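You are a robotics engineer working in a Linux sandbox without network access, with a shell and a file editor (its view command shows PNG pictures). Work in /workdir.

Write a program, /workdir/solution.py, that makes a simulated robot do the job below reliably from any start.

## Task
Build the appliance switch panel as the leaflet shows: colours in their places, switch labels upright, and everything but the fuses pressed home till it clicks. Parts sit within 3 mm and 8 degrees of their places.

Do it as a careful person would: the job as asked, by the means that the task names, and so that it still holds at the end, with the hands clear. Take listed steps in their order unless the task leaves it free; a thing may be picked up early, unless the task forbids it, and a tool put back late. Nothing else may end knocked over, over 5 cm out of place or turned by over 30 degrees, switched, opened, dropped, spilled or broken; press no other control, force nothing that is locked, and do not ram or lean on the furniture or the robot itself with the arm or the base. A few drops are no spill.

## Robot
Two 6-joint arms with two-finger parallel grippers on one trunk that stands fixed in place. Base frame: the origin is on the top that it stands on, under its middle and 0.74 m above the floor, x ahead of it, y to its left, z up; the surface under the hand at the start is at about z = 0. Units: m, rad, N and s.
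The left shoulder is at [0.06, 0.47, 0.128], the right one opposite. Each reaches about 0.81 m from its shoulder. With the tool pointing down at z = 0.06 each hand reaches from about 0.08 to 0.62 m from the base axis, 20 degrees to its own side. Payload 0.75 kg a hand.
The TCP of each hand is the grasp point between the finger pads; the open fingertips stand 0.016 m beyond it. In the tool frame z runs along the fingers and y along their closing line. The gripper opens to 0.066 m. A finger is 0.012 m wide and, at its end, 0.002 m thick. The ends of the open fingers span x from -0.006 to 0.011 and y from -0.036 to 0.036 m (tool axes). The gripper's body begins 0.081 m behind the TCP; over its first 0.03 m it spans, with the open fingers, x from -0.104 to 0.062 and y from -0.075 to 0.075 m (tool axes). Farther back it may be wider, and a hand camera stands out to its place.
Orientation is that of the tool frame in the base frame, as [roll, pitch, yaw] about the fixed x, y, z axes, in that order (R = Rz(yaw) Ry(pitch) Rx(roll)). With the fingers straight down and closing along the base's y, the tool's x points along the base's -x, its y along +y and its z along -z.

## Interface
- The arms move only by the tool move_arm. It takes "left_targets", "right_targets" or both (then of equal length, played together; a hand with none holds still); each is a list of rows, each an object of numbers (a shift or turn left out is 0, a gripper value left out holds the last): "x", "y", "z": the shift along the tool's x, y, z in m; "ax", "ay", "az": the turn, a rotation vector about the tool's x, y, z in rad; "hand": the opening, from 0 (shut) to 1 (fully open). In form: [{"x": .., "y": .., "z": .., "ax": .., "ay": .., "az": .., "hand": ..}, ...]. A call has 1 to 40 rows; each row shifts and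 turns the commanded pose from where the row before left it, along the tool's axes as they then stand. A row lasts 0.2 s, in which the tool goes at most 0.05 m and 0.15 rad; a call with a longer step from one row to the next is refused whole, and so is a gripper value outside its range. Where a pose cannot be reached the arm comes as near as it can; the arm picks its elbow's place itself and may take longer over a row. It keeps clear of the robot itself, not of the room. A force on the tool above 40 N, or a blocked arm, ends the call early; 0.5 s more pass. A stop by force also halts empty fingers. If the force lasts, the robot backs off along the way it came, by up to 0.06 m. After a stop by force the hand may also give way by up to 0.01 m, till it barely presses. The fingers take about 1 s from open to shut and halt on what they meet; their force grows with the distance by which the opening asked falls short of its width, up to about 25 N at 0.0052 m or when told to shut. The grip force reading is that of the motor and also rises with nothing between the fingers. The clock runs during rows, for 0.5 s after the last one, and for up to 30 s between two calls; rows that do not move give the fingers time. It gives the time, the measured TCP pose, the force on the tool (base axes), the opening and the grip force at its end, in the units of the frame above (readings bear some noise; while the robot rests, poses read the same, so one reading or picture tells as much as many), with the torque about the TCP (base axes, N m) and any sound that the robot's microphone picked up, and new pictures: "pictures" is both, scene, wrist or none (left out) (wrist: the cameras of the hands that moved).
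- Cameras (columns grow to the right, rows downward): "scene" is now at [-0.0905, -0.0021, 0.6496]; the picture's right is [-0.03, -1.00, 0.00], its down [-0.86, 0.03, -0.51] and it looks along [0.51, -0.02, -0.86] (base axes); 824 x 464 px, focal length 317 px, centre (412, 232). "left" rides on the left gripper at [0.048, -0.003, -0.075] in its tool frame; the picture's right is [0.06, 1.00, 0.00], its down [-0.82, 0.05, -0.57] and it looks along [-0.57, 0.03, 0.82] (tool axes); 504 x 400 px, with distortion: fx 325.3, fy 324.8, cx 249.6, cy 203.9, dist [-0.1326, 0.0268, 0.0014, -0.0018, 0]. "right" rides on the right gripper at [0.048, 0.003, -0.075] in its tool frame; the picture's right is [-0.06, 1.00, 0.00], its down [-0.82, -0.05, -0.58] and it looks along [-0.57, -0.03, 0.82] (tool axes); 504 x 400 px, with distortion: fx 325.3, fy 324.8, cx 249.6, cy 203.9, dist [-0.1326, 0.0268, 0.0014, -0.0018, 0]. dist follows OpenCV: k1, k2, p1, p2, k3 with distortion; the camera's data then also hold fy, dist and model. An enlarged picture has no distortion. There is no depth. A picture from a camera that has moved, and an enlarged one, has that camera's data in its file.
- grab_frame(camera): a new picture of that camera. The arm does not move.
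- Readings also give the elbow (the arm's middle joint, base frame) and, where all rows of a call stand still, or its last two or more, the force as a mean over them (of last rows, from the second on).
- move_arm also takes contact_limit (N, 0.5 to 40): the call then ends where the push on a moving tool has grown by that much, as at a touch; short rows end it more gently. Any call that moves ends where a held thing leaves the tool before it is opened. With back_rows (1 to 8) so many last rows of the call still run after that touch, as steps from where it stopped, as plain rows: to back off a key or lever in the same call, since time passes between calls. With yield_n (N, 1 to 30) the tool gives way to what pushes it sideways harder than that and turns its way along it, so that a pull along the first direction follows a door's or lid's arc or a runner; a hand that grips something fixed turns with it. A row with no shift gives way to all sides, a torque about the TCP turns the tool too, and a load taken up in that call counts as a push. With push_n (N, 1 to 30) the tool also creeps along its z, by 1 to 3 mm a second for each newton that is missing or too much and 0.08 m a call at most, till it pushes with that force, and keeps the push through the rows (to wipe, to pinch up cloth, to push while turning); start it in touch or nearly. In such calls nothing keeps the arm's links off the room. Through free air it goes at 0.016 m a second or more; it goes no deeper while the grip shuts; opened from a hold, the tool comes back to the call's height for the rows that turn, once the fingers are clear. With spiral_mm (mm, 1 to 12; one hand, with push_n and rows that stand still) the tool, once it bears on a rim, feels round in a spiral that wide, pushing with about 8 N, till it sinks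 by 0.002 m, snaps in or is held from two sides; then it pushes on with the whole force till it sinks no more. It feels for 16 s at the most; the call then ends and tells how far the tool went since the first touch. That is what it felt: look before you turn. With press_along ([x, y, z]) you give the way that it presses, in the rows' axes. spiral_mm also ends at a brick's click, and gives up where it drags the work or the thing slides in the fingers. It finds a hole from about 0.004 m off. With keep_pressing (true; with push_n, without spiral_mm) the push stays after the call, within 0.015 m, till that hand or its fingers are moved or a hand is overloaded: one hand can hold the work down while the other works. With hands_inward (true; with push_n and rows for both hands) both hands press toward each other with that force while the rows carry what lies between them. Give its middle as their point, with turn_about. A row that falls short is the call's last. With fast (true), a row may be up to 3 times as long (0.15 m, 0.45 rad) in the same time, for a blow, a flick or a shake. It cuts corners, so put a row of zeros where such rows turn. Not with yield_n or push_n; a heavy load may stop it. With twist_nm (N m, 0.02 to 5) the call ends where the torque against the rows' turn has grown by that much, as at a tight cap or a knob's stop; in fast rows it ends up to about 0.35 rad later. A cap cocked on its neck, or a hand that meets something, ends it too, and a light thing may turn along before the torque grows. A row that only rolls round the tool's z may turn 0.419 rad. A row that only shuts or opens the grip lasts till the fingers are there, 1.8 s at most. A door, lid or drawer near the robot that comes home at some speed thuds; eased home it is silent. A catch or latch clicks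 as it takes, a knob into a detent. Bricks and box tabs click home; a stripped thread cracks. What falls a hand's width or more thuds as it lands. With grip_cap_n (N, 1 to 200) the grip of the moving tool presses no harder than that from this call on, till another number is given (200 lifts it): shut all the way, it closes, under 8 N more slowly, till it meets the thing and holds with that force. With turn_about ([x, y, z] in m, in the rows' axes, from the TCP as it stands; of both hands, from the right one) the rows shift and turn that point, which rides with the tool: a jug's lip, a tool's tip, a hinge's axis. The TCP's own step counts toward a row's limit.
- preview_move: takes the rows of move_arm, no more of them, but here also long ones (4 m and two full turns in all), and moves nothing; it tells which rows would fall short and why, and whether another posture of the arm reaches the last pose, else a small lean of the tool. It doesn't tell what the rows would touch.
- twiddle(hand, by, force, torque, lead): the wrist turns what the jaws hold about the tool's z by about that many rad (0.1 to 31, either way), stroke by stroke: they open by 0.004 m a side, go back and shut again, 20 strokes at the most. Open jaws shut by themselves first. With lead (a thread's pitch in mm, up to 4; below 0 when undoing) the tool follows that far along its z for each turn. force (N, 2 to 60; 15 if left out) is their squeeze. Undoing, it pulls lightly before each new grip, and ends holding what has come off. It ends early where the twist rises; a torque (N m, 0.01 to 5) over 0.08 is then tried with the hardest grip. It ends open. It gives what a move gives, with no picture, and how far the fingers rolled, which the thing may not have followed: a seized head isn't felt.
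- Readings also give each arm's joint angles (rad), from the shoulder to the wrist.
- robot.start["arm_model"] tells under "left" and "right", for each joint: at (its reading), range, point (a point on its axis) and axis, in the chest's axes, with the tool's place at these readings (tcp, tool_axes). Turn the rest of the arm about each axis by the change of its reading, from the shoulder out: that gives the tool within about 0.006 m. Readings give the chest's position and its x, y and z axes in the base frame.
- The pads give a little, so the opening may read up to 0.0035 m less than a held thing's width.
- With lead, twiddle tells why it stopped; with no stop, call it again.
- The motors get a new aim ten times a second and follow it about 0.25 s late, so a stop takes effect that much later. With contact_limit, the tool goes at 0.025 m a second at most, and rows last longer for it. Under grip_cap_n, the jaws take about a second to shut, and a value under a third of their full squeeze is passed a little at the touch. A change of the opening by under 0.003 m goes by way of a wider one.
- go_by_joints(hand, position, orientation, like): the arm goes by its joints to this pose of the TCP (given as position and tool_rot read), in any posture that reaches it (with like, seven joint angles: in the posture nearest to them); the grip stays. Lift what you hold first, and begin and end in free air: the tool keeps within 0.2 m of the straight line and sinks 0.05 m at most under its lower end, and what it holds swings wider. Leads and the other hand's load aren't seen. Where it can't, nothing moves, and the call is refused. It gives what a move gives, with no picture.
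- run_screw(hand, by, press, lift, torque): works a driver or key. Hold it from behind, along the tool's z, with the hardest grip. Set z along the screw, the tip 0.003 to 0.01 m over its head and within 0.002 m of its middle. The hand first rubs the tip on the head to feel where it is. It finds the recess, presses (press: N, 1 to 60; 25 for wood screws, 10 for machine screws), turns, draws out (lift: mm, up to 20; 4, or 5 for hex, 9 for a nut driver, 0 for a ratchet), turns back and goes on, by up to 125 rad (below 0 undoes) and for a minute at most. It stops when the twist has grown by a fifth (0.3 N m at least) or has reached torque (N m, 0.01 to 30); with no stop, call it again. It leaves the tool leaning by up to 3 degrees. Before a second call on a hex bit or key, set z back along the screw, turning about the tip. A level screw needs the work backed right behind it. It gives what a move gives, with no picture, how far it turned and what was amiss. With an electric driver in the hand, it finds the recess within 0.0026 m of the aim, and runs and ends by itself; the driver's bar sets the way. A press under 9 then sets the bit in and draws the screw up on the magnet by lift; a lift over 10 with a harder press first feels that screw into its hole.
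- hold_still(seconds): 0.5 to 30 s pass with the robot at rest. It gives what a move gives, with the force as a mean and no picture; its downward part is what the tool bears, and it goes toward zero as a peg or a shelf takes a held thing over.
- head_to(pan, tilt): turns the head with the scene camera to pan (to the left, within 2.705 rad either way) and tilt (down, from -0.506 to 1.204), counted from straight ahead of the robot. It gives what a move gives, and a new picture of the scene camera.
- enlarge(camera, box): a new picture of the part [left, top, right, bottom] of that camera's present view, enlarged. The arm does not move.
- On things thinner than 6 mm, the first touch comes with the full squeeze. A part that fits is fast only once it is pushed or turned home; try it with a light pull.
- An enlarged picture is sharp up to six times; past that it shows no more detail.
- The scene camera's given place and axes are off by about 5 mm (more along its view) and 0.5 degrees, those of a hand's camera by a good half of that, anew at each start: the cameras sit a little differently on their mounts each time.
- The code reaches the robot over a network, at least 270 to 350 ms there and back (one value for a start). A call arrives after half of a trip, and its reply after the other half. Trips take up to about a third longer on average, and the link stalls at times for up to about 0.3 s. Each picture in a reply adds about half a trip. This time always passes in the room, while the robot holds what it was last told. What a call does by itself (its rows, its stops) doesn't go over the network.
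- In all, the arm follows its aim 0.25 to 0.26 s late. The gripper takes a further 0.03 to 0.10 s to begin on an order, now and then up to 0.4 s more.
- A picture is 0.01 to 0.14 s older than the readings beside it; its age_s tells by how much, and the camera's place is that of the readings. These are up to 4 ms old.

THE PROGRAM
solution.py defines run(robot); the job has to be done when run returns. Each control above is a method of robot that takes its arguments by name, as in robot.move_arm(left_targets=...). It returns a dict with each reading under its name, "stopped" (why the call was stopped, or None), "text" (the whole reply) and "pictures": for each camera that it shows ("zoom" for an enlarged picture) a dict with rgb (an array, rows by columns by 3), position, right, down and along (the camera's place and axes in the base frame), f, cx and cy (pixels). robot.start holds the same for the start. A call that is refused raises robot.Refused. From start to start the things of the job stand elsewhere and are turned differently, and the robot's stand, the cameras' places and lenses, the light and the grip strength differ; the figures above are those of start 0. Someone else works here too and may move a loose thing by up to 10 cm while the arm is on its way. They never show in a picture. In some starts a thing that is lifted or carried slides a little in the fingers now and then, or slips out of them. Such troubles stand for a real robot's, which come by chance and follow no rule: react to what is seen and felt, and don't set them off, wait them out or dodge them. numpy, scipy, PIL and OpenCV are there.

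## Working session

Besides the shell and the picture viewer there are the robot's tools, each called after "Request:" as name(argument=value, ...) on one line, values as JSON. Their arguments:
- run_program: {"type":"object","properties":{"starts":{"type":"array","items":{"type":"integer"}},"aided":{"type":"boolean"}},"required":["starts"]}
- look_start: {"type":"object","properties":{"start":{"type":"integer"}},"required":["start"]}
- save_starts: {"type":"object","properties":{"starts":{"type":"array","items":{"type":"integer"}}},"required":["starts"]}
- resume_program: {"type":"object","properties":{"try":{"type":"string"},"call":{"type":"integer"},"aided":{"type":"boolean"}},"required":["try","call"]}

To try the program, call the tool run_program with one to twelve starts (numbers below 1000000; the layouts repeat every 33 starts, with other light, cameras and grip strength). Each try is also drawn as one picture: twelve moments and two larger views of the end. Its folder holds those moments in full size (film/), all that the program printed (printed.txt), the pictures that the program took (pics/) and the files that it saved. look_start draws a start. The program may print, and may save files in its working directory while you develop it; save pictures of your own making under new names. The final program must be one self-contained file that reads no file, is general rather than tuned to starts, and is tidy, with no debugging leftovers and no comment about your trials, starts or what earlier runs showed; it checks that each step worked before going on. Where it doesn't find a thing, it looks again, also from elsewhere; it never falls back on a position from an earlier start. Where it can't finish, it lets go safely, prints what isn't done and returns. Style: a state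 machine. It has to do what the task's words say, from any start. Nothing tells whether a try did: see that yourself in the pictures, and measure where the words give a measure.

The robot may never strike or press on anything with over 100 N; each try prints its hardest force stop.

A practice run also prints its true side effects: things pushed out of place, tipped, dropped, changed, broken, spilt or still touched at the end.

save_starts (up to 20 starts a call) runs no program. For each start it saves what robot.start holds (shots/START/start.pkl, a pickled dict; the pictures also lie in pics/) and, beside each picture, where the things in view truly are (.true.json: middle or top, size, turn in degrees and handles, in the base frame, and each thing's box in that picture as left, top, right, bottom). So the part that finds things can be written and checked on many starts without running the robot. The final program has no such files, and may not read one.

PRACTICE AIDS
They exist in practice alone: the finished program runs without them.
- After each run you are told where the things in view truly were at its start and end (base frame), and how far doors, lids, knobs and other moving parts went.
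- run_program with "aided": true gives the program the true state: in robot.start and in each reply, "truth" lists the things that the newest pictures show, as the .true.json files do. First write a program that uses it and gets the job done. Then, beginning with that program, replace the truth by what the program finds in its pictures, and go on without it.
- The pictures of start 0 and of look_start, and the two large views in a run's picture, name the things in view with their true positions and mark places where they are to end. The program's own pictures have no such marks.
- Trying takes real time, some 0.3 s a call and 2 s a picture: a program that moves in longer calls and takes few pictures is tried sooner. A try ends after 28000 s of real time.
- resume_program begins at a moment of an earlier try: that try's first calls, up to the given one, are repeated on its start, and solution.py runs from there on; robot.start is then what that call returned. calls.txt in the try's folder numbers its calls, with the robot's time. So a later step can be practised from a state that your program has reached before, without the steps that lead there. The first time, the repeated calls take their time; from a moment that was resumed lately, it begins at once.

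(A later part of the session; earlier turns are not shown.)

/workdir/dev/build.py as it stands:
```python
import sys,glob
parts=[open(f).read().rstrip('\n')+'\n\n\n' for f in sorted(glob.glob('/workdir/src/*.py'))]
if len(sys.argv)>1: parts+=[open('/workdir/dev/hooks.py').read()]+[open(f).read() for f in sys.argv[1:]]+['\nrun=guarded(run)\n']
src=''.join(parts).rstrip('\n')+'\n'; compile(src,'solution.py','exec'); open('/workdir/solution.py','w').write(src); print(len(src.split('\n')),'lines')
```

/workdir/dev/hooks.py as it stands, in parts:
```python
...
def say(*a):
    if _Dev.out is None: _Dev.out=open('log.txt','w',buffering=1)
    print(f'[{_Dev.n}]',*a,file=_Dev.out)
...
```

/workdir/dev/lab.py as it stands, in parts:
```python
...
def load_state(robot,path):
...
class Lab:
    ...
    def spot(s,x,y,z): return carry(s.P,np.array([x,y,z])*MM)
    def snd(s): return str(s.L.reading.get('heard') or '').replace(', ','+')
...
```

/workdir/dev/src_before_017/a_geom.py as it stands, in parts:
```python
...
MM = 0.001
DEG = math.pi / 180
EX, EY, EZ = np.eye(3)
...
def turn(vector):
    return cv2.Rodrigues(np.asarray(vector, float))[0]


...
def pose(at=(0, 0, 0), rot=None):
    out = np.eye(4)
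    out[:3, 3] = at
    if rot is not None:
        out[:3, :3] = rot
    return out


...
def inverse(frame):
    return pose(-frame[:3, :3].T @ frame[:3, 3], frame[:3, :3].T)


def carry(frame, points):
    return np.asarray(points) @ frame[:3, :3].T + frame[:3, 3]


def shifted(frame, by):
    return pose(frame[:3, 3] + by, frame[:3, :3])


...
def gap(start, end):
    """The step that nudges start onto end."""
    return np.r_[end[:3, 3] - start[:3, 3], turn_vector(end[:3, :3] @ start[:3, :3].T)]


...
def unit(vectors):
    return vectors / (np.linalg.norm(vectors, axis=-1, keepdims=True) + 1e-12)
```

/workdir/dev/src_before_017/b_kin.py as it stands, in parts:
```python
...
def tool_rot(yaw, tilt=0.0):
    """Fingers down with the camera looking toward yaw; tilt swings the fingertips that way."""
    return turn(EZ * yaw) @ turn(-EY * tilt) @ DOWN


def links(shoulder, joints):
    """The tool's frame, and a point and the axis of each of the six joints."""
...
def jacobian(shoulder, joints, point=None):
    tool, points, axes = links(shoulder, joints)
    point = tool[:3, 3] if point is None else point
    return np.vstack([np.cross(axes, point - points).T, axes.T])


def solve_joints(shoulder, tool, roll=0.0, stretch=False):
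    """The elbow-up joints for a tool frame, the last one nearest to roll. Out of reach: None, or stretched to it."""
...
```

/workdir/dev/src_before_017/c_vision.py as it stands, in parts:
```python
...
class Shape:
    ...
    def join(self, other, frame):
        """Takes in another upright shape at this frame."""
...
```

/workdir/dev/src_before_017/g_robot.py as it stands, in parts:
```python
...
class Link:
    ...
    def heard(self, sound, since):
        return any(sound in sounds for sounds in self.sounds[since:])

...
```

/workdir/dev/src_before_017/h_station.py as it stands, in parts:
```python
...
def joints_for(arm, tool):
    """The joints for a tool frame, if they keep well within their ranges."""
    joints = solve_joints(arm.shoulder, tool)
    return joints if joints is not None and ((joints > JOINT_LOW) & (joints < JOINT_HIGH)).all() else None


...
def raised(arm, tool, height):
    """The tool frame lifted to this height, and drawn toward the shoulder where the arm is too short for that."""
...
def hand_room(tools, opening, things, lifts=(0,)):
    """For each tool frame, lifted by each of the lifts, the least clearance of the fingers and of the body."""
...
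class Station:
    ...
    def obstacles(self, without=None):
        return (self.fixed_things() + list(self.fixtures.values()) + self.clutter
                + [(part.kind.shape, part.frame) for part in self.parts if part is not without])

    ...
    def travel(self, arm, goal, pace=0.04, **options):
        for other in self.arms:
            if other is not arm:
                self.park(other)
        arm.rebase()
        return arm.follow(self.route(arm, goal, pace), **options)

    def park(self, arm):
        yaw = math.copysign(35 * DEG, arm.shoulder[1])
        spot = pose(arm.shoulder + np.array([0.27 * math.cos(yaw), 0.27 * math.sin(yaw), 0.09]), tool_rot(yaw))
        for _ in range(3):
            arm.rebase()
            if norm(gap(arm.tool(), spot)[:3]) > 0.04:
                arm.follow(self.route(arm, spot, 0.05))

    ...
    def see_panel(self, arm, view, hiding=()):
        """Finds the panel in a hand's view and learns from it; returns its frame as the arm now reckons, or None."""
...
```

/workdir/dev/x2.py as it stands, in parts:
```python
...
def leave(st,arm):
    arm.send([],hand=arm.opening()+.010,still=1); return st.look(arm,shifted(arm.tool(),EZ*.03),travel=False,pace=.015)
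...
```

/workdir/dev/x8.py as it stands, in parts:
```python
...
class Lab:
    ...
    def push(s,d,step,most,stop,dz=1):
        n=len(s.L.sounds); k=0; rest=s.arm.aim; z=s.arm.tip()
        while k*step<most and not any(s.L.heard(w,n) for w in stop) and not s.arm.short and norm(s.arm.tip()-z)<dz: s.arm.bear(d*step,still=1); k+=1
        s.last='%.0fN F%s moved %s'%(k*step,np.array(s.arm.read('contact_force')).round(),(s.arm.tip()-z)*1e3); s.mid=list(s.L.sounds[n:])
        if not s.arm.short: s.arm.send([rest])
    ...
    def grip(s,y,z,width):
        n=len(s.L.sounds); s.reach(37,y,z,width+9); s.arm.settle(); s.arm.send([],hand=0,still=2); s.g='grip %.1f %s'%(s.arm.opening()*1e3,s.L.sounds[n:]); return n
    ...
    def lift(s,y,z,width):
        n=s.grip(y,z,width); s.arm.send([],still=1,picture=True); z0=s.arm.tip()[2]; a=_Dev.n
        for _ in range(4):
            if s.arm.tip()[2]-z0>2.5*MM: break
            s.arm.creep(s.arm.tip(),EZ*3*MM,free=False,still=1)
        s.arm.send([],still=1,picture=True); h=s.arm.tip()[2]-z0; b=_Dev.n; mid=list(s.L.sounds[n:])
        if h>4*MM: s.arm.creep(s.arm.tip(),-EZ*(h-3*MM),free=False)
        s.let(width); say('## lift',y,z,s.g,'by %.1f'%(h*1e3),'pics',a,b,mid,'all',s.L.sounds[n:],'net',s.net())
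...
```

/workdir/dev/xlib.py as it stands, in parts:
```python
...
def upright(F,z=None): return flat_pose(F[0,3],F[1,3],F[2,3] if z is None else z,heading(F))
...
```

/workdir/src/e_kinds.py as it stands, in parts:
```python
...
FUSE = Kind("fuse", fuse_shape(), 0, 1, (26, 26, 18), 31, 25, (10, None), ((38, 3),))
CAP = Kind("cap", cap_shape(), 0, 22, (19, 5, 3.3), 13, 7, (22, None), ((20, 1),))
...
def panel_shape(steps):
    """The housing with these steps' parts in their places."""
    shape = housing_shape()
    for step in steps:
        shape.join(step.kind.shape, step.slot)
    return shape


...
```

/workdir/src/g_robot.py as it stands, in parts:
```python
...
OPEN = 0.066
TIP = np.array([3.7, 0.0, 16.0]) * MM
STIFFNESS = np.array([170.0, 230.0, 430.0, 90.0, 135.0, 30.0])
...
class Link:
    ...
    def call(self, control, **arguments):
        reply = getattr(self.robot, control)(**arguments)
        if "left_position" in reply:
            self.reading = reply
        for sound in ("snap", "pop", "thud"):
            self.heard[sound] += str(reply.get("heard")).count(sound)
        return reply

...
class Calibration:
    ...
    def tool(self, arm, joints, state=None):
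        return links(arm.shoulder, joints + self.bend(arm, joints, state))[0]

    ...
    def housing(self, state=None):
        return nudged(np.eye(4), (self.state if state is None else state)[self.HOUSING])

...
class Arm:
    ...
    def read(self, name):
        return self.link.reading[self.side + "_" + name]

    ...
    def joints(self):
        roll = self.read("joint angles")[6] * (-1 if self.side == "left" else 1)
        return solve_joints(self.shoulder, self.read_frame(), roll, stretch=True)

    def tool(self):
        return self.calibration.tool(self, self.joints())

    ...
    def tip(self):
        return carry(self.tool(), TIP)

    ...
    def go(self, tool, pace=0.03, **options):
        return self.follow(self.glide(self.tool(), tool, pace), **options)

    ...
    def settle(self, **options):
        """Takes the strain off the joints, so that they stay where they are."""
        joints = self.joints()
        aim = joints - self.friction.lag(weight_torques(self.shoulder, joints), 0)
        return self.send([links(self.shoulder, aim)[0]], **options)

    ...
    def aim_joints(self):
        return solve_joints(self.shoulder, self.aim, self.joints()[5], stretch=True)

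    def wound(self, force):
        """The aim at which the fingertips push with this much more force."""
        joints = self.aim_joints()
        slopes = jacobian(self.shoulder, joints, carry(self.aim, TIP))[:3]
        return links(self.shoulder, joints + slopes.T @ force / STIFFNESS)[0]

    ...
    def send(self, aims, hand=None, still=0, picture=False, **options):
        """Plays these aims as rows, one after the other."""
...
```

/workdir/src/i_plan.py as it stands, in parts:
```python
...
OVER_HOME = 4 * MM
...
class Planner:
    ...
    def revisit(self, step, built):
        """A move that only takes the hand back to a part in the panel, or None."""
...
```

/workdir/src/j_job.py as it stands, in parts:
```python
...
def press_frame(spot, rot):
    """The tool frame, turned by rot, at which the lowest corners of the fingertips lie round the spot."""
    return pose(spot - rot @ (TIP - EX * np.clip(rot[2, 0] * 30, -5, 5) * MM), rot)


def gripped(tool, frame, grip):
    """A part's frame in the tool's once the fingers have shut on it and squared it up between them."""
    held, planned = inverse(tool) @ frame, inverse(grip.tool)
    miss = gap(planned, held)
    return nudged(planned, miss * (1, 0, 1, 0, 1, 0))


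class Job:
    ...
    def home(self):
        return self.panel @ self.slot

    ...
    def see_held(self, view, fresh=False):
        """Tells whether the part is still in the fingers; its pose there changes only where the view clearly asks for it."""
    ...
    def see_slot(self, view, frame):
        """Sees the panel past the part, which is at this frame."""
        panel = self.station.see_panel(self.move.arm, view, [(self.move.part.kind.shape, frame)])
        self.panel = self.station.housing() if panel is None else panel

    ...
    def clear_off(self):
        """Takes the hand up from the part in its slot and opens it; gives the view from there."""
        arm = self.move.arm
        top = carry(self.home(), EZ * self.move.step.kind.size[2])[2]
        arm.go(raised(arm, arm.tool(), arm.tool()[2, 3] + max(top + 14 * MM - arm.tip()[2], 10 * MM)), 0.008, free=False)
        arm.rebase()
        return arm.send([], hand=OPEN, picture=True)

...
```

```bash
cd /workdir; cat >> dev/lab.py <<'E'
def _upright(s,y,radial=True,tilt=0,opening=13):
    s.y=y; p=s.spot(37,y,44); ways=[]
    for arm in s.S.arms:
        b=math.atan2(*(p-arm.shoulder)[1::-1])
        for yaw in ((b+90*DEG,b-90*DEG) if radial else (b,)):
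            rot=tool_rot(yaw,tilt*DEG); T=press_frame(p,rot); q=joints_for(arm,T)
            if q is None or joints_for(arm,shifted(T,EZ*12*MM)) is None: continue
            room=hand_room(T,OPEN,s.S.obstacles())[1][0]
            if room>8*MM: ways.append((-min(q[2],1.3)-room*5,arm,rot))
    if not ways: return None
    _,s.arm,s.rot=min(ways,key=lambda w:w[0]); s.tilt=tilt; arm=s.arm
    v=s.S.travel(arm,raised(arm,press_frame(p,s.rot),press_frame(p,s.rot)[2,3]+20*MM),hand=OPEN,still=1,picture=True); P=s.S.see_panel(arm,v); s.P=s.S.housing() if P is None else P
    p=s.spot(37,y,44); s.rest=press_frame(p,s.rot); out=[]
    arm.go(press_frame(p+EZ*9*MM,s.rot),.008,hand=opening*MM,still=4); out.append(s.st(p))
    arm.go(press_frame(p+EZ*5*MM,s.rot),.004,still=2); out.append(s.st(p))
    arm.go(press_frame(p+EZ*1.5*MM,s.rot),.004,still=2,free=False); out.append(s.st(p))
    say('## cap',y,arm.side,'elbow %.2f'%arm.joints()[2],'' if P is not None else 'unseen',' | '.join(out)); return p
Lab.upright=_upright
def _st(s,p):
    m,F=s.rd(p); e=s.axes()@gap(press_frame(p,s.rot),s.arm.tool())[3:]/DEG
    mf=s.L.reading.get(s.arm.side+'_mean force'); F=F if mf is None else np.r_[s.axes()@mf,mf[2]]
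    return '%.1f,%.1f,%.1f<%.1f,%.1f/%.0f,%.0f,%.0f%s'%(*m,*e[::-1],*F,' *'+s.snd() if s.snd() else '')
Lab.st=_st
def _push(s,p,ns,share=0.,rows=5,name='',**k):
    arm=s.arm; h=Counter(s.L.heard); out=[]
    for n in ns:
        w=s.way(); w=unit(-EZ+share*(w/-w[2]+EZ))
        r=s.L.call('move_arm',**{arm.side+'_targets':[{}]*rows},push_n=n,press_along=(arm.aim[:3,:3].T@w).tolist(),**k); arm.exact=False
        out.append('%g:'%n+s.st(p)+(' STOP' if r['stopped'] else ''))
        if s.L.heard!=h: break
    say('   push',name,share,' '.join(out)); return s.L.heard!=h
Lab.push=_push
E
cat > dev/x15.py <<'E'
def run(robot):
    J=load_state(robot,'/workdir/runs/019_start35/state.pkl'); B=Lab(J)
    for y,radial,opening,share in ((15,True,13,0),(-15,False,1,1),(45,True,13,1),(-45,True,13,0)):
        p=B.upright(y,radial,0,opening)
        if p is None: say('no way',y); continue
        if y==-15:
            for sh in (0,1,2): B.push(p,[1,3,5,3,1],sh)
        B.push(p,range(1,14),share)
        B.push(p,[1],share,rows=10); B.leave(p)
    B.S.park(B.arm)
E
python3 dev/build.py dev/lab.py dev/x15.py
```

```text
2484 lines
```

Request:
resume_program(try="019_start35", call=381)

```text
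start 35: the program ran to its end; ended at 1128 s after 77 calls; force stops 0; side effects: none; picture: runs/024_start35/film.png
truly, at the start (base frame, m): brown fuse middle [0.557, -0.115, 0.019], turned -73.0 degrees; black fuse middle [0.309, -0.467, 0.019], turned 170.0 degrees; brown fuse middle [0.512, 0.056, 0.019], turned -157.0 degrees; red fuse middle [0.33, -0.136, 0.019], turned -95.0 degrees; fuse yoke middle [0.364, 0.296, 0.018], turned -90.0 degrees; fuse cover middle [0.382, -0.233, 0.007], turned -87.0 degrees; switch yoke middle [0.285, 0.285, 0.018], turned -90.0 degrees; switch cover middle [0.189, -0.165, 0.007], turned 52.0 degrees; orange oven switch middle [0.5, -0.004, 0.02], turned -31.0 degrees; orange fuse barrel middle [0.485, 0.098, 0.021], turned -1.0 degrees; fuse cap middle [0.321, -0.265, 0.01], turned 122.0 degrees; blue fridge switch middle [0.493, 0.16, 0.02], turned -96.0 degrees; blue fuse barrel middle [0.275, 0.475, 0.021], turned 151.0 degrees; fuse cap middle [0.3, -0.1, 0.01], turned 83.0 degrees; green washer switch middle [0.333, 0.531, 0.02], turned -64.0 degrees; green fuse barrel middle [0.164, 0.258, 0.021], turned 125.0 degrees
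truly, at the end (base frame, m): fuse cover middle [0.377, 0.05, 0.059], turned 90.0 degrees; switch yoke middle [0.285, 0.285, 0.018], turned -90.0 degrees; switch cover middle [0.189, -0.165, 0.007], turned 52.0 degrees; orange oven switch middle [0.5, -0.004, 0.02], turned -31.0 degrees; fuse cap middle [0.377, 0.005, 0.084], turned 137.0 degrees; blue fridge switch middle [0.493, 0.16, 0.02], turned -96.0 degrees; blue fuse barrel middle [0.377, 0.065, 0.059], turned 108.0 degrees; fuse cap middle [0.377, 0.095, 0.086], turned 52.0 degrees; green washer switch middle [0.333, 0.531, 0.02], turned -64.0 degrees; green fuse barrel middle [0.377, 0.035, 0.059], turned 126.0 degrees; fuse cap middle [0.377, 0.035, 0.084], turned 166.0 degrees; yellow hood switch middle [0.157, 0.099, 0.02], turned -104.0 degrees; yellow fuse barrel middle [0.377, 0.005, 0.059], turned 78.0 degrees; fuse cap middle [0.377, 0.065, 0.086], turned -13.0 degrees
```

```bash
cd /workdir; cut -c1-600 runs/024_start35/log.txt | head -60
```

```text
[5] ## cap 15 left elbow 1.08  0.7,-0.2,10.5<-0.3,0.1/1,0,2 | 0.2,-0.2,6.0<-0.1,0.0/1,-0,2 | -0.1,0.2,2.2<0.1,-0.1/2,0,2
[7]    !! heard: snap
[7]    push  0 1:0.2,0.1,-0.7<0.1,-0.2/2,-0,4 2:-1.5,0.0,-0.5<0.5,-0.1/-1,0,4 *snap
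[8]    push  0 1:-0.9,0.1,-0.6<0.3,-0.2/-2,0,3
[11]    leave -0.7,0.2,5.1/-2 1.4,0.1,13.2/-1 2.8,0.3,20.7/-2
[16] ## cap -15 left elbow 0.86  0.0,-0.6,9.7<0.1,-0.1/10,-0,1 | 0.4,-0.7,6.8<0.0,-0.1/9,0,2 | 0.4,-0.7,2.1<-0.1,-0.1/9,-0,1
[21]    push  0 1:-0.3,-0.6,-0.5<-0.2,-0.1/9,-0,2 3:0.2,-0.5,-0.6<-0.9,-0.1/7,0,4 5:0.1,-0.6,-0.7<-1.1,-0.1/6,-0,6 3:0.0,-0.5,-0.6<-1.1,-0.1/5,-0,4 1:0.0,-0.5,-0.5<-1.1,-0.1/5,-0,4
[26]    push  1 1:0.1,-0.6,-0.7<-1.2,-0.1/5,-0,5 3:0.1,-0.5,-0.6<-1.2,-0.1/4,-0,4 5:0.3,-0.5,-0.7<-1.4,-0.1/5,-0,7 3:0.3,-0.6,-0.5<-1.4,-0.1/1,-0,4 1:0.2,-0.5,-0.5<-1.4,-0.1/3,0,4
[29]    !! heard: snap, pop
[29]    push  2 1:0.2,-0.5,-0.4<-1.4,-0.1/1,-0,3 3:-0.5,-0.6,-0.7<-1.9,-0.1/2,-0,6 5:-0.4,-0.4,-1.8<-2.3,-0.1/2,-0,6 *snap+pop
[42]    push  1 1:-0.4,-0.4,-1.7<-2.3,-0.1/-1,0,3 2:-0.4,-0.5,-1.8<-2.3,-0.1/2,-0,5 3:-0.5,-0.5,-1.8<-2.3,-0.1/2,0,5 4:-0.5,-0.5,-1.8<-2.3,-0.1/4,-0,6 5:-0.5,-0.5,-1.8<-2.3,-0.1/3,-0,7 6:-0.2,-0.4,-1.9<-2.4,-0.1/4,0,8 7:-0.4,-0.4,-1.9<-2.4,-0.1/5,-0,9 8:-0.3,-0.4,-1.9<-2.6,-0.1/6,0,11 9:-0.3,-0.4,-1.9<-2.6,-0.1/6,-0,10 10:-0.3,-0.4,-1.9<-2.7,-0.1/7,-0,12 11:-0.3,-0.4,-1.9<-2.9,-0.1/7,-0,12 12:-0.3,-0.4,-1.9<-3.0,-0.1/7,0,14 13:-0.4,-0.4,-1.9<-3.3,-0.1/7,-0,14
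[43]    !! heard: snap
[43]    push  1 1:-2.0,-0.6,-1.7<-2.2,-0.1/-2,-0,4 *snap
[46]    leave -2.2,-0.6,2.3/-2 -1.2,-0.6,9.9/-2 1.1,-0.5,18.0/-2
[51] ## cap 45 left elbow 1.24  0.3,-0.3,8.5<0.1,-0.1/1,-0,2 | -0.2,0.9,1.8<-0.0,0.1/2,-0,1 | -0.8,0.9,1.1<0.1,0.1/1,-0,2
[53]    !! heard: snap
[53]    push  1 1:-0.9,0.9,-1.0<0.1,0.1/2,0,5 2:-2.0,0.8,-0.4<0.4,0.1/-3,-0,1 *snap
[54]    push  1 1:-1.8,0.7,-0.5<0.3,0.1/-3,0,3
[57]    leave -0.7,0.6,6.6/-1 1.1,0.7,14.0/-2 3.4,0.5,22.5/-0
[62] ## cap -45 left elbow 0.61  -2.1,-0.5,9.1<0.7,0.1/-6,0,-1 | 0.1,-0.1,5.7<-0.2,0.0/11,-0,2 | 0.5,0.1,2.1<-0.3,0.0/11,-0,2
[71]    !! heard: snap
[71]    push  0 1:-0.1,0.3,-1.1<-0.4,0.0/11,-0,2 2:0.3,0.3,-1.1<-0.9,0.1/9,-0,3 3:0.3,0.3,-1.2<-1.1,0.1/9,-0,5 4:0.3,0.3,-1.2<-1.3,0.1/9,-0,6 5:0.5,0.2,-1.2<-1.5,0.0/8,-0,7 6:0.7,0.2,-1.2<-1.7,-0.0/7,-1,8 7:0.7,0.1,-1.3<-1.8,0.0/7,-0,8 8:0.6,0.0,-1.4<-1.9,-0.0/6,-1,9 9:0.6,-0.2,-1.8<-2.1,0.0/5,-0,10 *snap
[72]    push  0 1:0.9,-0.2,-1.8<-2.2,0.1/-1,-0,3
[75]    leave 1.8,-0.0,5.2/-2 2.8,-0.0,12.1/-2 3.8,-0.1,20.6/-3
```

```bash
cd /workdir; cat >> dev/lab.py <<'E'
def _feel(s,p,forces,gain=.7,name='',stop=True,still=4):
    arm=s.arm; h=Counter(s.L.heard); out=[]
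    for f in forces:
        F=np.array(arm.read('mean force')); d=(F-EZ*f)*(gain,gain,1); d[2]=np.clip(d[2],-1.5,4)
        arm.send([arm.wound(d)],still=still); out.append('%g:'%f+s.st(p))
        if stop and s.L.heard!=h: break
    say('   feel',name,' '.join(out)); return s.L.heard!=h
Lab.feel=_feel
def _land(s,p):
    arm=s.arm; out=[]
    for k in range(8):
        z=arm.tip()[2]; F=np.array(arm.read('mean force')); gap_=max(z-p[2],0)
        q=arm.aim_joints(); Jv=jacobian(arm.shoulder,q,carry(arm.aim,TIP))
        q=q+Jv[:3].T@((F-EZ*2.5)*(.7,.7,0))/STIFFNESS+np.linalg.solve(Jv,np.r_[0,0,-np.clip(gap_,1*MM,3*MM),0,0,0])
        arm.send([links(arm.shoulder,q)[0]],still=4); out.append(s.st(p))
        if arm.read('mean force')[2]>3 and arm.tip()[2]-p[2]<.8*MM or s.snd(): break
    say('   land',' '.join(out))
Lab.land=_land
def _lift(s,p):
    arm=s.arm; arm.go(shifted(arm.tool(),EZ*8*MM),.003,free=False,still=2); say('   lift',s.st(p))
Lab.lift=_lift
E
cat > dev/x15.py <<'E'
def run(robot):
    J=load_state(robot,'/workdir/runs/019_start35/state.pkl'); B=Lab(J)
    for y,radial,opening in ((15,True,13),(-15,True,13),(45,True,13),(-45,True,13)):
        p=B.upright(y,radial,0,opening)
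        if p is None: say('no way',y); continue
        B.land(p); B.feel(p,[4,4,5,5,6,7,8,9,10,11,12,13,14,15]); B.feel(p,[7,4,1,0],stop=False); B.lift(p)
    B.S.park(B.arm)
E
python3 dev/build.py dev/lab.py dev/x15.py
```

```text
2502 lines
```

Request:
resume_program(try="019_start35", call=381)

```text
start 35: the program ran to its end; ended at 1166 s after 93 calls; force stops 0; side effects: none; picture: runs/025_start35/film.png
truly, at the start (base frame, m): brown fuse middle [0.557, -0.115, 0.019], turned -73.0 degrees; black fuse middle [0.309, -0.467, 0.019], turned 170.0 degrees; brown fuse middle [0.512, 0.056, 0.019], turned -157.0 degrees; red fuse middle [0.33, -0.136, 0.019], turned -95.0 degrees; fuse yoke middle [0.364, 0.296, 0.018], turned -90.0 degrees; fuse cover middle [0.382, -0.233, 0.007], turned -87.0 degrees; switch yoke middle [0.285, 0.285, 0.018], turned -90.0 degrees; switch cover middle [0.189, -0.165, 0.007], turned 52.0 degrees; orange oven switch middle [0.5, -0.004, 0.02], turned -31.0 degrees; orange fuse barrel middle [0.485, 0.098, 0.021], turned -1.0 degrees; fuse cap middle [0.321, -0.265, 0.01], turned 122.0 degrees; blue fridge switch middle [0.493, 0.16, 0.02], turned -96.0 degrees; blue fuse barrel middle [0.275, 0.475, 0.021], turned 151.0 degrees; fuse cap middle [0.3, -0.1, 0.01], turned 83.0 degrees; green washer switch middle [0.333, 0.531, 0.02], turned -64.0 degrees; green fuse barrel middle [0.164, 0.258, 0.021], turned 125.0 degrees
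truly, at the end (base frame, m): fuse cover middle [0.377, 0.05, 0.059], turned 90.0 degrees; switch yoke middle [0.285, 0.285, 0.018], turned -90.0 degrees; switch cover middle [0.189, -0.165, 0.007], turned 52.0 degrees; orange oven switch middle [0.5, -0.004, 0.02], turned -31.0 degrees; fuse cap middle [0.377, 0.005, 0.086], turned 137.0 degrees; blue fridge switch middle [0.493, 0.16, 0.02], turned -96.0 degrees; blue fuse barrel middle [0.377, 0.065, 0.059], turned 108.0 degrees; fuse cap middle [0.377, 0.095, 0.084], turned 52.0 degrees; green washer switch middle [0.333, 0.531, 0.02], turned -64.0 degrees; green fuse barrel middle [0.377, 0.035, 0.059], turned 126.0 degrees; fuse cap middle [0.377, 0.035, 0.084], turned 164.0 degrees; yellow hood switch middle [0.157, 0.099, 0.02], turned -104.0 degrees; yellow fuse barrel middle [0.377, 0.005, 0.059], turned 78.0 degrees; fuse cap middle [0.377, 0.065, 0.084], turned -14.0 degrees
```

```bash
cd /workdir; cut -c1-600 runs/025_start35/log.txt | head -60
```

```text
[5] ## cap 15 left elbow 1.08  0.5,0.1,11.3<-0.0,-0.3/1,0,2 | 0.5,0.3,5.5<-0.1,0.4/1,0,2 | -0.6,-0.4,0.3<0.3,0.3/2,0,2
[6]    land 0.0,-0.7,-0.9<0.1,0.2/2,-0,9
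[14]    !! heard: snap
[14]    feel  4:0.4,-0.8,-0.5<-0.0,-0.1/-2,0,3 4:0.4,-0.9,-0.5<-0.0,-0.1/-2,-0,3 5:0.3,-0.9,-0.7<-0.0,-0.1/2,-0,5 5:0.3,-0.9,-0.6<-0.0,-0.1/-0,-0,5 6:0.4,-0.9,-0.7<-0.1,-0.1/-0,0,6 7:0.4,-0.9,-0.6<-0.1,-0.1/-5,0,4 8:0.3,-1.0,-0.8<-0.0,-0.1/0,0,7 9:-0.4,-1.0,-1.9<-0.0,-0.1/3,0,10 *snap
[18]    feel  7:-0.3,-0.9,-1.8<-0.0,-0.1/-2,-0,5 4:-0.2,-1.0,-1.8<-0.0,-0.1/-1,-0,4 1:-1.0,-0.9,-1.7<0.2,-0.1/-2,-0,0 0:-1.0,-0.9,-1.8<0.2,-0.1/2,-0,3
[19]    lift -1.3,-0.9,5.1<0.1,-0.1/-0,0,-3
[24] ## cap -15 left elbow 0.89  0.3,0.1,11.6<-0.5,0.0/5,-0,-0 | 0.0,0.3,3.2<0.2,0.1/-0,-0,1 | -0.3,0.4,-0.6<0.2,-0.0/9,0,1
[32]    land 2.5,0.4,-0.3<-0.7,-0.1/9,-0,1 5.1,0.3,-0.1<-1.4,-0.1/7,0,1 7.0,0.5,0.2<-1.9,-0.1/3,-0,-0 8.5,0.6,0.7<-2.4,-0.2/5,-0,0 10.0,0.6,1.0<-2.8,-0.2/7,-0,0 12.0,0.6,0.9<-3.4,-0.1/7,0,1 14.1,0.5,1.6<-4.0,-0.1/5,-0,0 16.0,0.5,0.3<-4.5,-0.1/8,0,1
[46]    !! heard: snap
[46]    feel  4:18.6,0.5,0.6<-5.3,-0.1/5,-0,1 4:18.9,0.6,0.8<-5.4,-0.1/2,-0,-0 5:19.3,0.6,1.1<-5.5,-0.1/0,0,-0 5:19.7,0.6,1.4<-5.6,-0.1/-3,-0,-1 6:19.1,1.2,-0.0<-5.5,0.0/2,-0,1 7:19.0,1.1,0.1<-5.5,-0.1/-3,-0,-0 8:18.8,1.1,-0.4<-5.4,-0.1/0,0,3 9:18.8,1.1,-0.4<-5.4,-0.1/0,0,3 10:19.0,1.0,-0.7<-5.5,-0.2/1,-0,5 11:18.6,1.1,-0.3<-5.4,-0.2/-2,0,5 12:18.3,1.2,-0.4<-5.3,-0.1/-4,-0,4 13:18.2,1.1,-0.5<-5.2,-0.1/2,0,7 14:18.6,1.1,-1.1<-5.3,-0.1/6,-0,10 15:18.9,1.1,-1.6<-5.3,-0.1/-3,1,8 *snap
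[50]    feel  7:18.8,1.1,-1.7<-5.3,-0.1/1,-0,10 4:18.5,1.0,-1.4<-5.2,-0.1/-1,-0,6 1:18.6,1.0,-1.3<-5.2,-0.1/2,-0,5 0:18.8,1.1,-1.0<-5.3,-0.1/1,0,2
[51]    lift 18.5,1.1,6.3<-5.2,-0.1/-5,-0,-2
[55] ## cap 45 left elbow 1.24  0.7,0.0,10.1<-0.2,0.3/1,-0,2 | 0.5,0.2,6.1<-0.1,0.0/-0,0,1 | 0.2,0.6,2.2<-0.1,0.0/1,0,2
[57]    land -0.3,0.7,0.1<-0.0,0.0/1,-0,2 -0.6,0.6,-0.6<0.1,0.0/0,-0,4
[66]    !! heard: snap
[66]    feel  4:-0.4,0.7,-0.6<-0.0,0.0/-2,0,5 4:-0.3,0.7,-0.7<-0.0,0.0/0,-0,6 5:-0.3,0.7,-0.6<-0.0,0.0/-2,-0,5 5:-0.3,0.7,-0.7<-0.0,0.0/0,0,6 6:-0.3,0.6,-0.7<-0.0,0.0/0,-0,6 7:-0.3,0.6,-0.8<-0.0,0.0/2,0,8 8:-0.2,0.5,-0.7<-0.0,0.0/-1,0,7 9:-0.1,0.6,-0.8<-0.1,-0.1/0,-0,9 10:-0.3,0.6,-1.9<-0.0,-0.1/-2,0,5 *snap
[70]    feel  7:-0.3,0.6,-2.0<-0.0,-0.1/1,-0,12 4:-0.3,0.8,-2.0<-0.0,-0.1/1,0,9 1:-0.2,0.7,-1.9<-0.1,-0.1/1,0,4 0:0.1,0.6,-1.8<-0.2,-0.1/2,0,2
[71]    lift -0.2,1.1,5.2<-0.3,-0.0/-0,0,-3
[75] ## cap -45 left elbow 0.60  0.9,-0.1,11.5<-0.8,-0.1/2,-0,2 | -0.0,-0.1,4.1<0.0,0.2/-5,0,-1 | -0.5,-1.1,3.0<0.2,-0.1/8,0,2
[76]    !! heard: snap
[76]    land 1.0,-0.8,-0.3<-0.1,-0.0/-1,-0,-1 *snap
[87]    !! heard: pop
[87]    feel  4:1.7,-0.9,-0.5<-0.4,-0.3/6,-0,3 4:1.8,-0.8,-0.3<-0.4,-0.3/-1,-0,-1 5:2.1,-0.7,-0.2<-0.7,-0.4/8,0,6 5:3.6,-0.7,-0.4<-1.1,-0.3/2,0,0 6:4.5,-0.8,-0.4<-1.3,-0.3/3,0,4 7:4.9,-0.8,-0.4<-1.4,-0.3/6,0,6 8:5.2,-0.7,-0.2<-1.5,-0.3/-6,-0,-1 9:5.7,-0.8,-0.3<-1.7,-0.3/0,-0,1 10:5.8,-0.8,-0.4<-1.7,-0.3/-1,-0,5 11:5.4,-0.8,-0.4<-1.4,-0.3/-6,0,1 12:5.0,-0.9,-0.5<-1.6,-0.3/10,-0,13 *pop
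[91]    !! heard: snap
[91]    feel  7:5.4,-0.9,0.1<-1.7,-0.3/-7,0,-0 4:4.2,-0.8,-0.1<-1.2,-0.3/-8,0,-0 1:3.7,-0.9,-0.3<-1.3,-0.3/10,-0,12 0:4.0,-0.8,1.0<-1.5,-0.3/-9,0,-2 *snap
[92]    lift 3.5,-0.8,6.5<-1.2,-0.3/-10,-0,-2
```

```bash
cd /workdir; cat > /tmp/a.py <<'E'
import pickle,sys,glob
src=''.join(open(f).read()+'\n' for f in ['src/a_geom.py','src/b_kin.py']); exec(src)
np.set_printoptions(linewidth=220,suppress=True,precision=1,formatter={'float':lambda x:'%5.1f'%x})
K=np.array([170.0, 230.0, 430.0, 90.0, 135.0, 30.0]); S=np.array([.06,.47,.128])
L=pickle.load(open('runs/025_start35/log.pkl','rb'))
for a,b in ((6,18),(57,70),(76,91)):
  aim=None
  for d in L[a-1:b]:
    T=pose(d['left_position'],Rotation.from_euler('xyz',d['left_tool_rot']).as_matrix()); q=solve_joints(S,T,stretch=True)
    if aim is None: aim=T.copy(); q0=q; qr0=np.array(d['left_joint angles'])
    else:
        for r in d['kw']['left_targets']:
            v=np.array([r.get(k,0) for k in('x','y','z','ax','ay','az')]); aim=aim@pose(v[:3],turn(v[3:]))
    qa=solve_joints(S,aim,stretch=True); J=jacobian(S,q)
    tau=-J.T@np.r_[d['left_mean force'],d['left_moment']]; tau1=-J.T@np.r_[d['left_contact_force'],d['left_moment']]
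    print(d['n'],'aim',((qa-q0)*1e3)[[1,2,4]],'read q',((np.array(d['left_joint angles'])-qr0)*1e3)[[1,3,5]],'tau/K',(tau/K*1e3)[[1,2,4]],(tau1/K*1e3)[[1,2,4]],'pos',(T[:3,3]*1e3),np.array(d['left_mean force']),d.get('heard') or '')
  print()
E
python3 /tmp/a.py
```

```text
6 aim [  0.0   0.0   0.0] read q [  0.0   0.0   0.0] tau/K [ 19.3   6.9   1.8] [ 20.8   8.0   3.8] pos [373.8  63.7 110.9] [  1.1  -1.9   8.9] 
7 aim [ -9.0  -4.0  -2.2] read q [  0.0   0.0  -1.0] tau/K [  6.1   0.7  -4.3] [  5.1   0.9  -2.8] pos [374.0  63.4 111.3] [ -1.1   1.6   3.2] 
8 aim [ -7.1  -2.6  -0.1] read q [  0.0   0.0  -1.0] tau/K [  5.8   1.0  -1.9] [  3.7   0.2  -2.5] pos [373.9  63.3 111.3] [ -1.2   1.1   2.5] 
9 aim [ -3.6  -0.8   1.6] read q [  0.0   0.0  -1.0] tau/K [ 11.0   4.3   1.8] [ 13.1   4.9   1.6] pos [373.9  63.4 111.1] [  1.1  -1.7   5.2] 
10 aim [ -4.1  -1.7  -0.7] read q [ -1.0   0.0  -1.0] tau/K [ 10.4   2.9  -1.7] [  8.0   1.9  -2.3] pos [373.9  63.4 111.2] [ -0.4   0.2   5.0] 
11 aim [ -1.8  -0.7  -0.3] read q [ -1.0   0.0  -1.0] tau/K [ 11.6   3.3  -1.5] [ 11.5   2.9  -2.7] pos [373.9  63.4 111.1] [ -0.0   0.2   5.5] 
12 aim [  1.5   0.5  -0.2] read q [ -1.0   0.0  -1.0] tau/K [  8.2  -0.1  -7.6] [  6.1  -0.5  -7.0] pos [373.9  63.3 111.2] [ -3.1   4.1   3.9] 
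13 aim [  5.3   3.7   5.5] read q [  0.0   0.0  -1.0] tau/K [ 15.6   4.9   0.3] [ 16.8   5.8   1.8] pos [373.8  63.4 111.0] [  0.4   0.2   6.9] 
14 aim [  8.5   4.9   5.3] read q [ -1.0   6.0  -5.0] tau/K [ 23.0   8.8   4.0] [ 23.5   8.7   3.4] pos [373.4  63.9 109.9] [  2.2  -2.7  10.5] snap
15 aim [  0.6   0.8   1.7] read q [ -1.0   4.0  -5.0] tau/K [  9.8   2.2  -2.7] [  8.0   1.8  -2.2] pos [373.5  63.9 110.0] [ -1.0   1.3   4.5] 
16 aim [ -0.4   1.0   3.5] read q [ -1.0   4.0  -5.0] tau/K [  9.7   2.2  -2.6] [  7.7   1.2  -3.6] pos [373.5  63.8 110.0] [ -0.9   1.1   4.5] 
17 aim [ -8.0  -1.1   5.3] read q [  0.0   4.0   0.0] tau/K [  0.1  -0.9  -2.6] [ -0.8  -1.4  -3.4] pos [373.1  64.4 110.1] [ -1.1   1.4   0.1] 
18 aim [ -8.1  -0.4   7.3] read q [  0.0   4.0  -1.0] tau/K [  6.1   3.0   2.7] [  7.1   3.6   3.4] pos [373.1  64.4 110.0] [  1.4  -1.9   2.9] 

57 aim [  0.0   0.0   0.0] read q [  0.0   0.0   0.0] tau/K [  8.2   2.5  -0.9] [  9.1   2.8  -1.0] pos [380.3  99.7 111.2] [ -0.2  -0.2   4.1] 
58 aim [ -0.2  -0.1  -0.0] read q [  0.0   0.0   0.0] tau/K [  9.5   1.6  -4.1] [ 10.0   1.8  -4.1] pos [380.4  99.6 111.2] [ -1.4   2.1   4.7] 
59 aim [ -1.3   0.5   2.7] read q [  0.0   0.0   0.0] tau/K [ 11.8   3.8  -0.6] [ 13.4   4.4  -0.3] pos [380.5  99.5 111.1] [  0.1  -0.3   5.8] 
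60 aim [ -3.0  -0.2   2.5] read q [  0.0   0.0   0.0] tau/K [ 10.1   2.2  -2.7] [ 12.2   2.8  -3.1] pos [380.5  99.5 111.2] [ -1.3   1.2   4.8] 
61 aim [ -2.4   0.7   4.5] read q [  0.0   0.0   0.0] tau/K [ 12.4   4.1   0.1] [ 13.6   5.0   1.6] pos [380.5  99.5 111.1] [  0.2  -0.2   5.9] 
62 aim [ -2.2   0.7   4.1] read q [  0.0   0.0   0.0] tau/K [ 12.8   4.3   0.2] [ 14.5   5.0   0.5] pos [380.4  99.5 111.1] [  0.1  -0.5   6.1] 
63 aim [ -0.4   1.2   3.6] read q [  0.0   1.0   0.0] tau/K [ 16.1   6.0   1.4] [ 16.9   6.5   1.9] pos [380.4  99.5 111.0] [  1.3  -1.3   7.8] 
64 aim [ -0.1   0.5   1.6] read q [  0.0   1.0  -2.0] tau/K [ 14.5   4.1  -1.8] [ 14.1   4.2  -1.3] pos [380.4  99.4 111.1] [ -0.3   0.8   7.0] 
65 aim [  3.1   2.0   2.4] read q [  0.0   1.0  -2.0] tau/K [ 18.1   5.7  -1.4] [ 18.2   6.0  -0.5] pos [380.5  99.4 111.0] [ -0.0  -0.1   8.9] 
66 aim [  5.4   2.8   2.3] read q [  0.0   5.0  -6.0] tau/K [ 11.4   2.6  -2.5] [ 12.6   2.3  -4.3] pos [380.5  99.5 109.9] [ -1.2   1.6   5.3] snap
67 aim [  8.8   4.9   4.4] read q [  0.0   5.0  -6.0] tau/K [ 24.3   8.2  -0.1] [ 27.6   9.5   0.6] pos [380.5  99.5 109.8] [  0.5  -0.9  11.8] 
68 aim [  0.3   1.4   3.5] read q [  0.0   5.0  -6.0] tau/K [ 18.3   6.6   1.7] [ 16.6   5.8   1.2] pos [380.6  99.6 109.8] [  1.1  -0.9   8.6] 
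69 aim [ -8.2  -2.3   2.1] read q [ -2.0   5.0  -6.0] tau/K [  7.9   2.9   0.0] [  7.5   2.8   0.3] pos [380.6  99.5 109.9] [  0.9  -0.4   4.0] 
70 aim [-16.7  -5.8   1.2] read q [ -2.0   5.0  -7.0] tau/K [  4.4   2.3   1.3] [  4.6   3.2   3.5] pos [380.7  99.3 110.0] [  1.2  -1.3   2.4] 

76 aim [  0.0   0.0   0.0] read q [  0.0   0.0   0.0] tau/K [ -2.8  -1.2  -1.6] [ -4.8  -2.2  -3.5] pos [380.5   7.3 111.4] [ -1.1   0.7  -1.1] snap
77 aim [  3.6   1.7   1.3] read q [ -2.0   6.0  -7.0] tau/K [  6.8   4.2   9.1] [  2.7   2.8   7.8] pos [380.9   6.8 111.1] [  3.4  -5.3   2.6] 
78 aim [  6.6   1.1  -5.9] read q [ -2.0   6.0  -7.0] tau/K [ -2.3  -1.1  -1.6] [ -1.3  -1.0  -2.5] pos [381.0   6.8 111.3] [ -0.7   0.9  -0.9] 
79 aim [ 10.2   2.7  -4.6] read q [ -7.0  16.0 -19.0] tau/K [ 13.7   6.8  10.9] [ 16.1   7.7  11.9] pos [381.2   6.7 111.4] [  4.8  -6.5   5.7] 
80 aim [  8.3  -0.2 -13.7] read q [ -9.0  16.0 -26.0] tau/K [  0.7   0.9   2.3] [  1.3   1.2   3.0] pos [382.0   5.5 111.2] [  1.3  -1.9   0.5] 
81 aim [ 11.8   0.5 -16.3] read q [ -9.0  18.0 -29.0] tau/K [  9.2   3.8   4.6] [  3.8   2.0   3.4] pos [382.4   4.8 111.2] [  2.0  -2.8   3.8] 
82 aim [ 15.2   0.8 -20.1] read q [ -9.0  20.0 -33.0] tau/K [ 15.2   6.3   7.1] [ 14.4   6.2   7.8] pos [382.6   4.5 111.2] [  3.5  -4.8   6.5] 
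83 aim [ 18.5   0.4 -26.8] read q [ -9.0  18.0 -33.0] tau/K [ -2.3  -3.0  -9.7] [ -2.6  -3.5 -11.3] pos [382.8   4.3 111.4] [ -3.4   4.8  -0.5] 
84 aim [ 22.4   3.5 -20.3] read q [ -9.0  18.0 -36.0] tau/K [  1.5   0.5   0.4] [  2.6   0.7  -0.2] pos [383.0   3.9 111.3] [  0.1  -0.1   0.6] 
85 aim [ 26.0   4.8 -20.5] read q [ -9.0  20.0 -38.0] tau/K [ 11.8   2.9  -1.5] [  7.5   1.4  -2.7] pos [383.1   3.8 111.2] [ -0.9   1.1   4.7] 
86 aim [ 29.7   6.5 -19.0] read q [ -4.0   9.0 -28.0] tau/K [  2.9  -1.4  -8.4] [  2.1  -2.0  -9.7] pos [382.9   4.1 111.2] [ -3.5   5.3   1.1] 
87 aim [ 33.8   9.7 -11.9] read q [-12.0  27.0 -40.0] tau/K [ 31.4  12.7  14.4] [ 32.1  12.9  14.5] pos [382.5   4.4 111.1] [  5.5  -8.7  12.7] pop
88 aim [ 23.3   3.1 -23.1] read q [-12.0  23.0 -40.0] tau/K [ -1.2  -3.0 -10.1] [ -3.5  -4.1 -11.7] pos [382.8   4.1 111.7] [ -4.1   6.1  -0.5] 
89 aim [ 27.4   6.6 -14.9] read q [ -9.0  18.0 -28.0] tau/K [ -0.7  -3.0 -10.8] [ -0.6  -3.3 -11.9] pos [382.2   5.0 111.5] [ -4.3   6.5  -0.3] 
90 aim [ 31.0  10.1  -6.3] read q [-16.0  30.0 -36.0] tau/K [ 29.3  12.1  14.6] [ 27.8  11.6  14.1] pos [381.9   5.4 111.3] [  5.7  -8.7  11.9] 
91 aim [ 20.6   3.4 -17.7] read q [-14.0  23.0 -33.0] tau/K [ -4.9  -4.8 -12.8] [ -6.4  -5.1 -12.3] pos [382.1   5.3 112.6] [ -5.3   7.7  -2.0] snap
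```

```bash
cd /workdir; cat >> dev/lab.py <<'E'
def _take(s,step,rise=0.):
    J=s.J; mv=J.planner.revisit(step,J.built); arm=s.arm=mv.arm; J.move=mv; J.panel=s.S.housing(); J.slot=inverse(J.panel)@shifted(mv.goal,-EZ*OVER_HOME)
    tool=mv.goal@mv.grip.tool
    v=s.S.travel(arm,shifted(tool,EZ*(J.panel[2,3]+68*MM-tool[2,3])),.03,hand=mv.opening,still=1,picture=True); J.see_slot(v,J.home())
    fr=shifted(J.home(),EZ*rise*MM); tool=fr@mv.grip.tool
    arm.go(shifted(tool,EZ*14*MM),.008,still=1); arm.go(tool,.005,free=False); arm.settle(); J.held=gripped(arm.tool(),fr,mv.grip); arm.send([],hand=0,still=2)
    J.built.remove(step); s.S.panel=panel_shape(J.built)
    v=arm.go(shifted(arm.tool(),EZ*35*MM),.006,still=1,picture=True); J.see_held(v,fresh=True); say('## took',step,arm.opening()*1e3)
Lab.take=_take
def _toss(s,dx,dy):
    arm=s.arm; arm.go(shifted(arm.tool(),(dx,dy,0)),.02); arm.go(shifted(arm.tool(),-EZ*45*MM),.02); arm.send([],hand=40*MM,still=3); arm.go(shifted(arm.tool(),EZ*50*MM),.02)
Lab.toss=_toss
def _wramp(s,p,forces,name='',stop=True):
    arm=s.arm; h=Counter(s.L.heard); out=[]; t=0
    for f in forces:
        arm.send([arm.wound(-EZ*f)],still=2); t+=f; out.append('%g:'%t+s.st(p))
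        if stop and s.L.heard!=h: break
    say('   wramp',name,' '.join(out)); return t
Lab.wramp=_wramp
E
cat > dev/x15.py <<'E'
def run(robot):
    J=load_state(robot,'/workdir/runs/019_start35/state.pkl'); B=Lab(J); J.snaps=J.link.heard['snap']; J.entries=0
    st=lambda k,y:next(s for s in J.built if s.kind is k and s.y==y)
    c15=st(CAP,15)
    B.take(c15,1.3); B.toss(-.06,.14)
    B.take(st(FUSE,15)); B.toss(-.1,.15)
    B.take(st(CAP,45),1.3)
    J.slot=shifted(J.slot,-EY*30*MM); J.move.step=c15; B.S.parts.append(J.move.part); s=J.align
    while s.__name__ in('align','insert'): s=s()
    say('next',s.__name__); J.move.arm.send([],hand=30*MM,still=2); J.clear_off()
    p=B.upright(15,False,0,1); B.arm.settle(); t=B.wramp(p,[1]*18,'cap no fuse'); B.wramp(p,[-t/3]*3,stop=False); B.lift(p)
    p=B.upright(45,False,0,1); B.arm.go(press_frame(p-EZ*2.5*MM,B.rot),.003,free=False,still=2); B.arm.settle(); t=B.wramp(p,[1.5]*12,'fuse'); B.wramp(p,[-t/3]*3,stop=False); B.lift(p)
    B.S.park(B.arm); J.link.call('grab_frame',camera='scene')
E
python3 dev/build.py dev/lab.py dev/x15.py
```

```text
2527 lines
```

Request:
resume_program(try="019_start35", call=381)

```text
start 35: the program ran to its end; ended at 1145 s after 90 calls; force stops 0; side effects: none; picture: runs/026_start35/film.png
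truly, at the start (base frame, m): brown fuse middle [0.557, -0.115, 0.019], turned -73.0 degrees; black fuse middle [0.309, -0.467, 0.019], turned 170.0 degrees; brown fuse middle [0.512, 0.056, 0.019], turned -157.0 degrees; red fuse middle [0.33, -0.136, 0.019], turned -95.0 degrees; fuse yoke middle [0.364, 0.296, 0.018], turned -90.0 degrees; fuse cover middle [0.382, -0.233, 0.007], turned -87.0 degrees; switch yoke middle [0.285, 0.285, 0.018], turned -90.0 degrees; switch cover middle [0.189, -0.165, 0.007], turned 52.0 degrees; orange oven switch middle [0.5, -0.004, 0.02], turned -31.0 degrees; orange fuse barrel middle [0.485, 0.098, 0.021], turned -1.0 degrees; fuse cap middle [0.321, -0.265, 0.01], turned 122.0 degrees; blue fridge switch middle [0.493, 0.16, 0.02], turned -96.0 degrees; blue fuse barrel middle [0.275, 0.475, 0.021], turned 151.0 degrees; fuse cap middle [0.3, -0.1, 0.01], turned 83.0 degrees; green washer switch middle [0.333, 0.531, 0.02], turned -64.0 degrees; green fuse barrel middle [0.164, 0.258, 0.021], turned 125.0 degrees
truly, at the end (base frame, m): black fuse middle [0.278, 0.217, 0.041], turned 164.0 degrees; brown fuse middle [0.377, 0.095, 0.072], turned -158.0 degrees; fuse cover middle [0.377, 0.05, 0.059], turned 90.0 degrees; switch yoke middle [0.284, 0.285, 0.018], turned -92.0 degrees; switch cover middle [0.189, -0.165, 0.007], turned 52.0 degrees; orange oven switch middle [0.5, -0.004, 0.02], turned -31.0 degrees; orange fuse barrel middle [0.377, 0.095, 0.059], turned -47.0 degrees; fuse cap middle [0.377, 0.005, 0.086], turned 138.0 degrees; blue fridge switch middle [0.493, 0.16, 0.02], turned -96.0 degrees; blue fuse barrel middle [0.377, 0.065, 0.059], turned 108.0 degrees; fuse cap middle [0.377, 0.065,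 0.084], turned 52.0 degrees; green washer switch middle [0.333, 0.531, 0.02], turned -64.0 degrees; green fuse barrel middle [0.377, 0.035, 0.059], turned 126.0 degrees; fuse cap middle [0.377, 0.035, 0.086], turned 166.0 degrees; yellow hood switch middle [0.157, 0.099, 0.02], turned -104.0 degrees; yellow fuse barrel middle [0.377, 0.005, 0.059], turned 78.0 degrees
```

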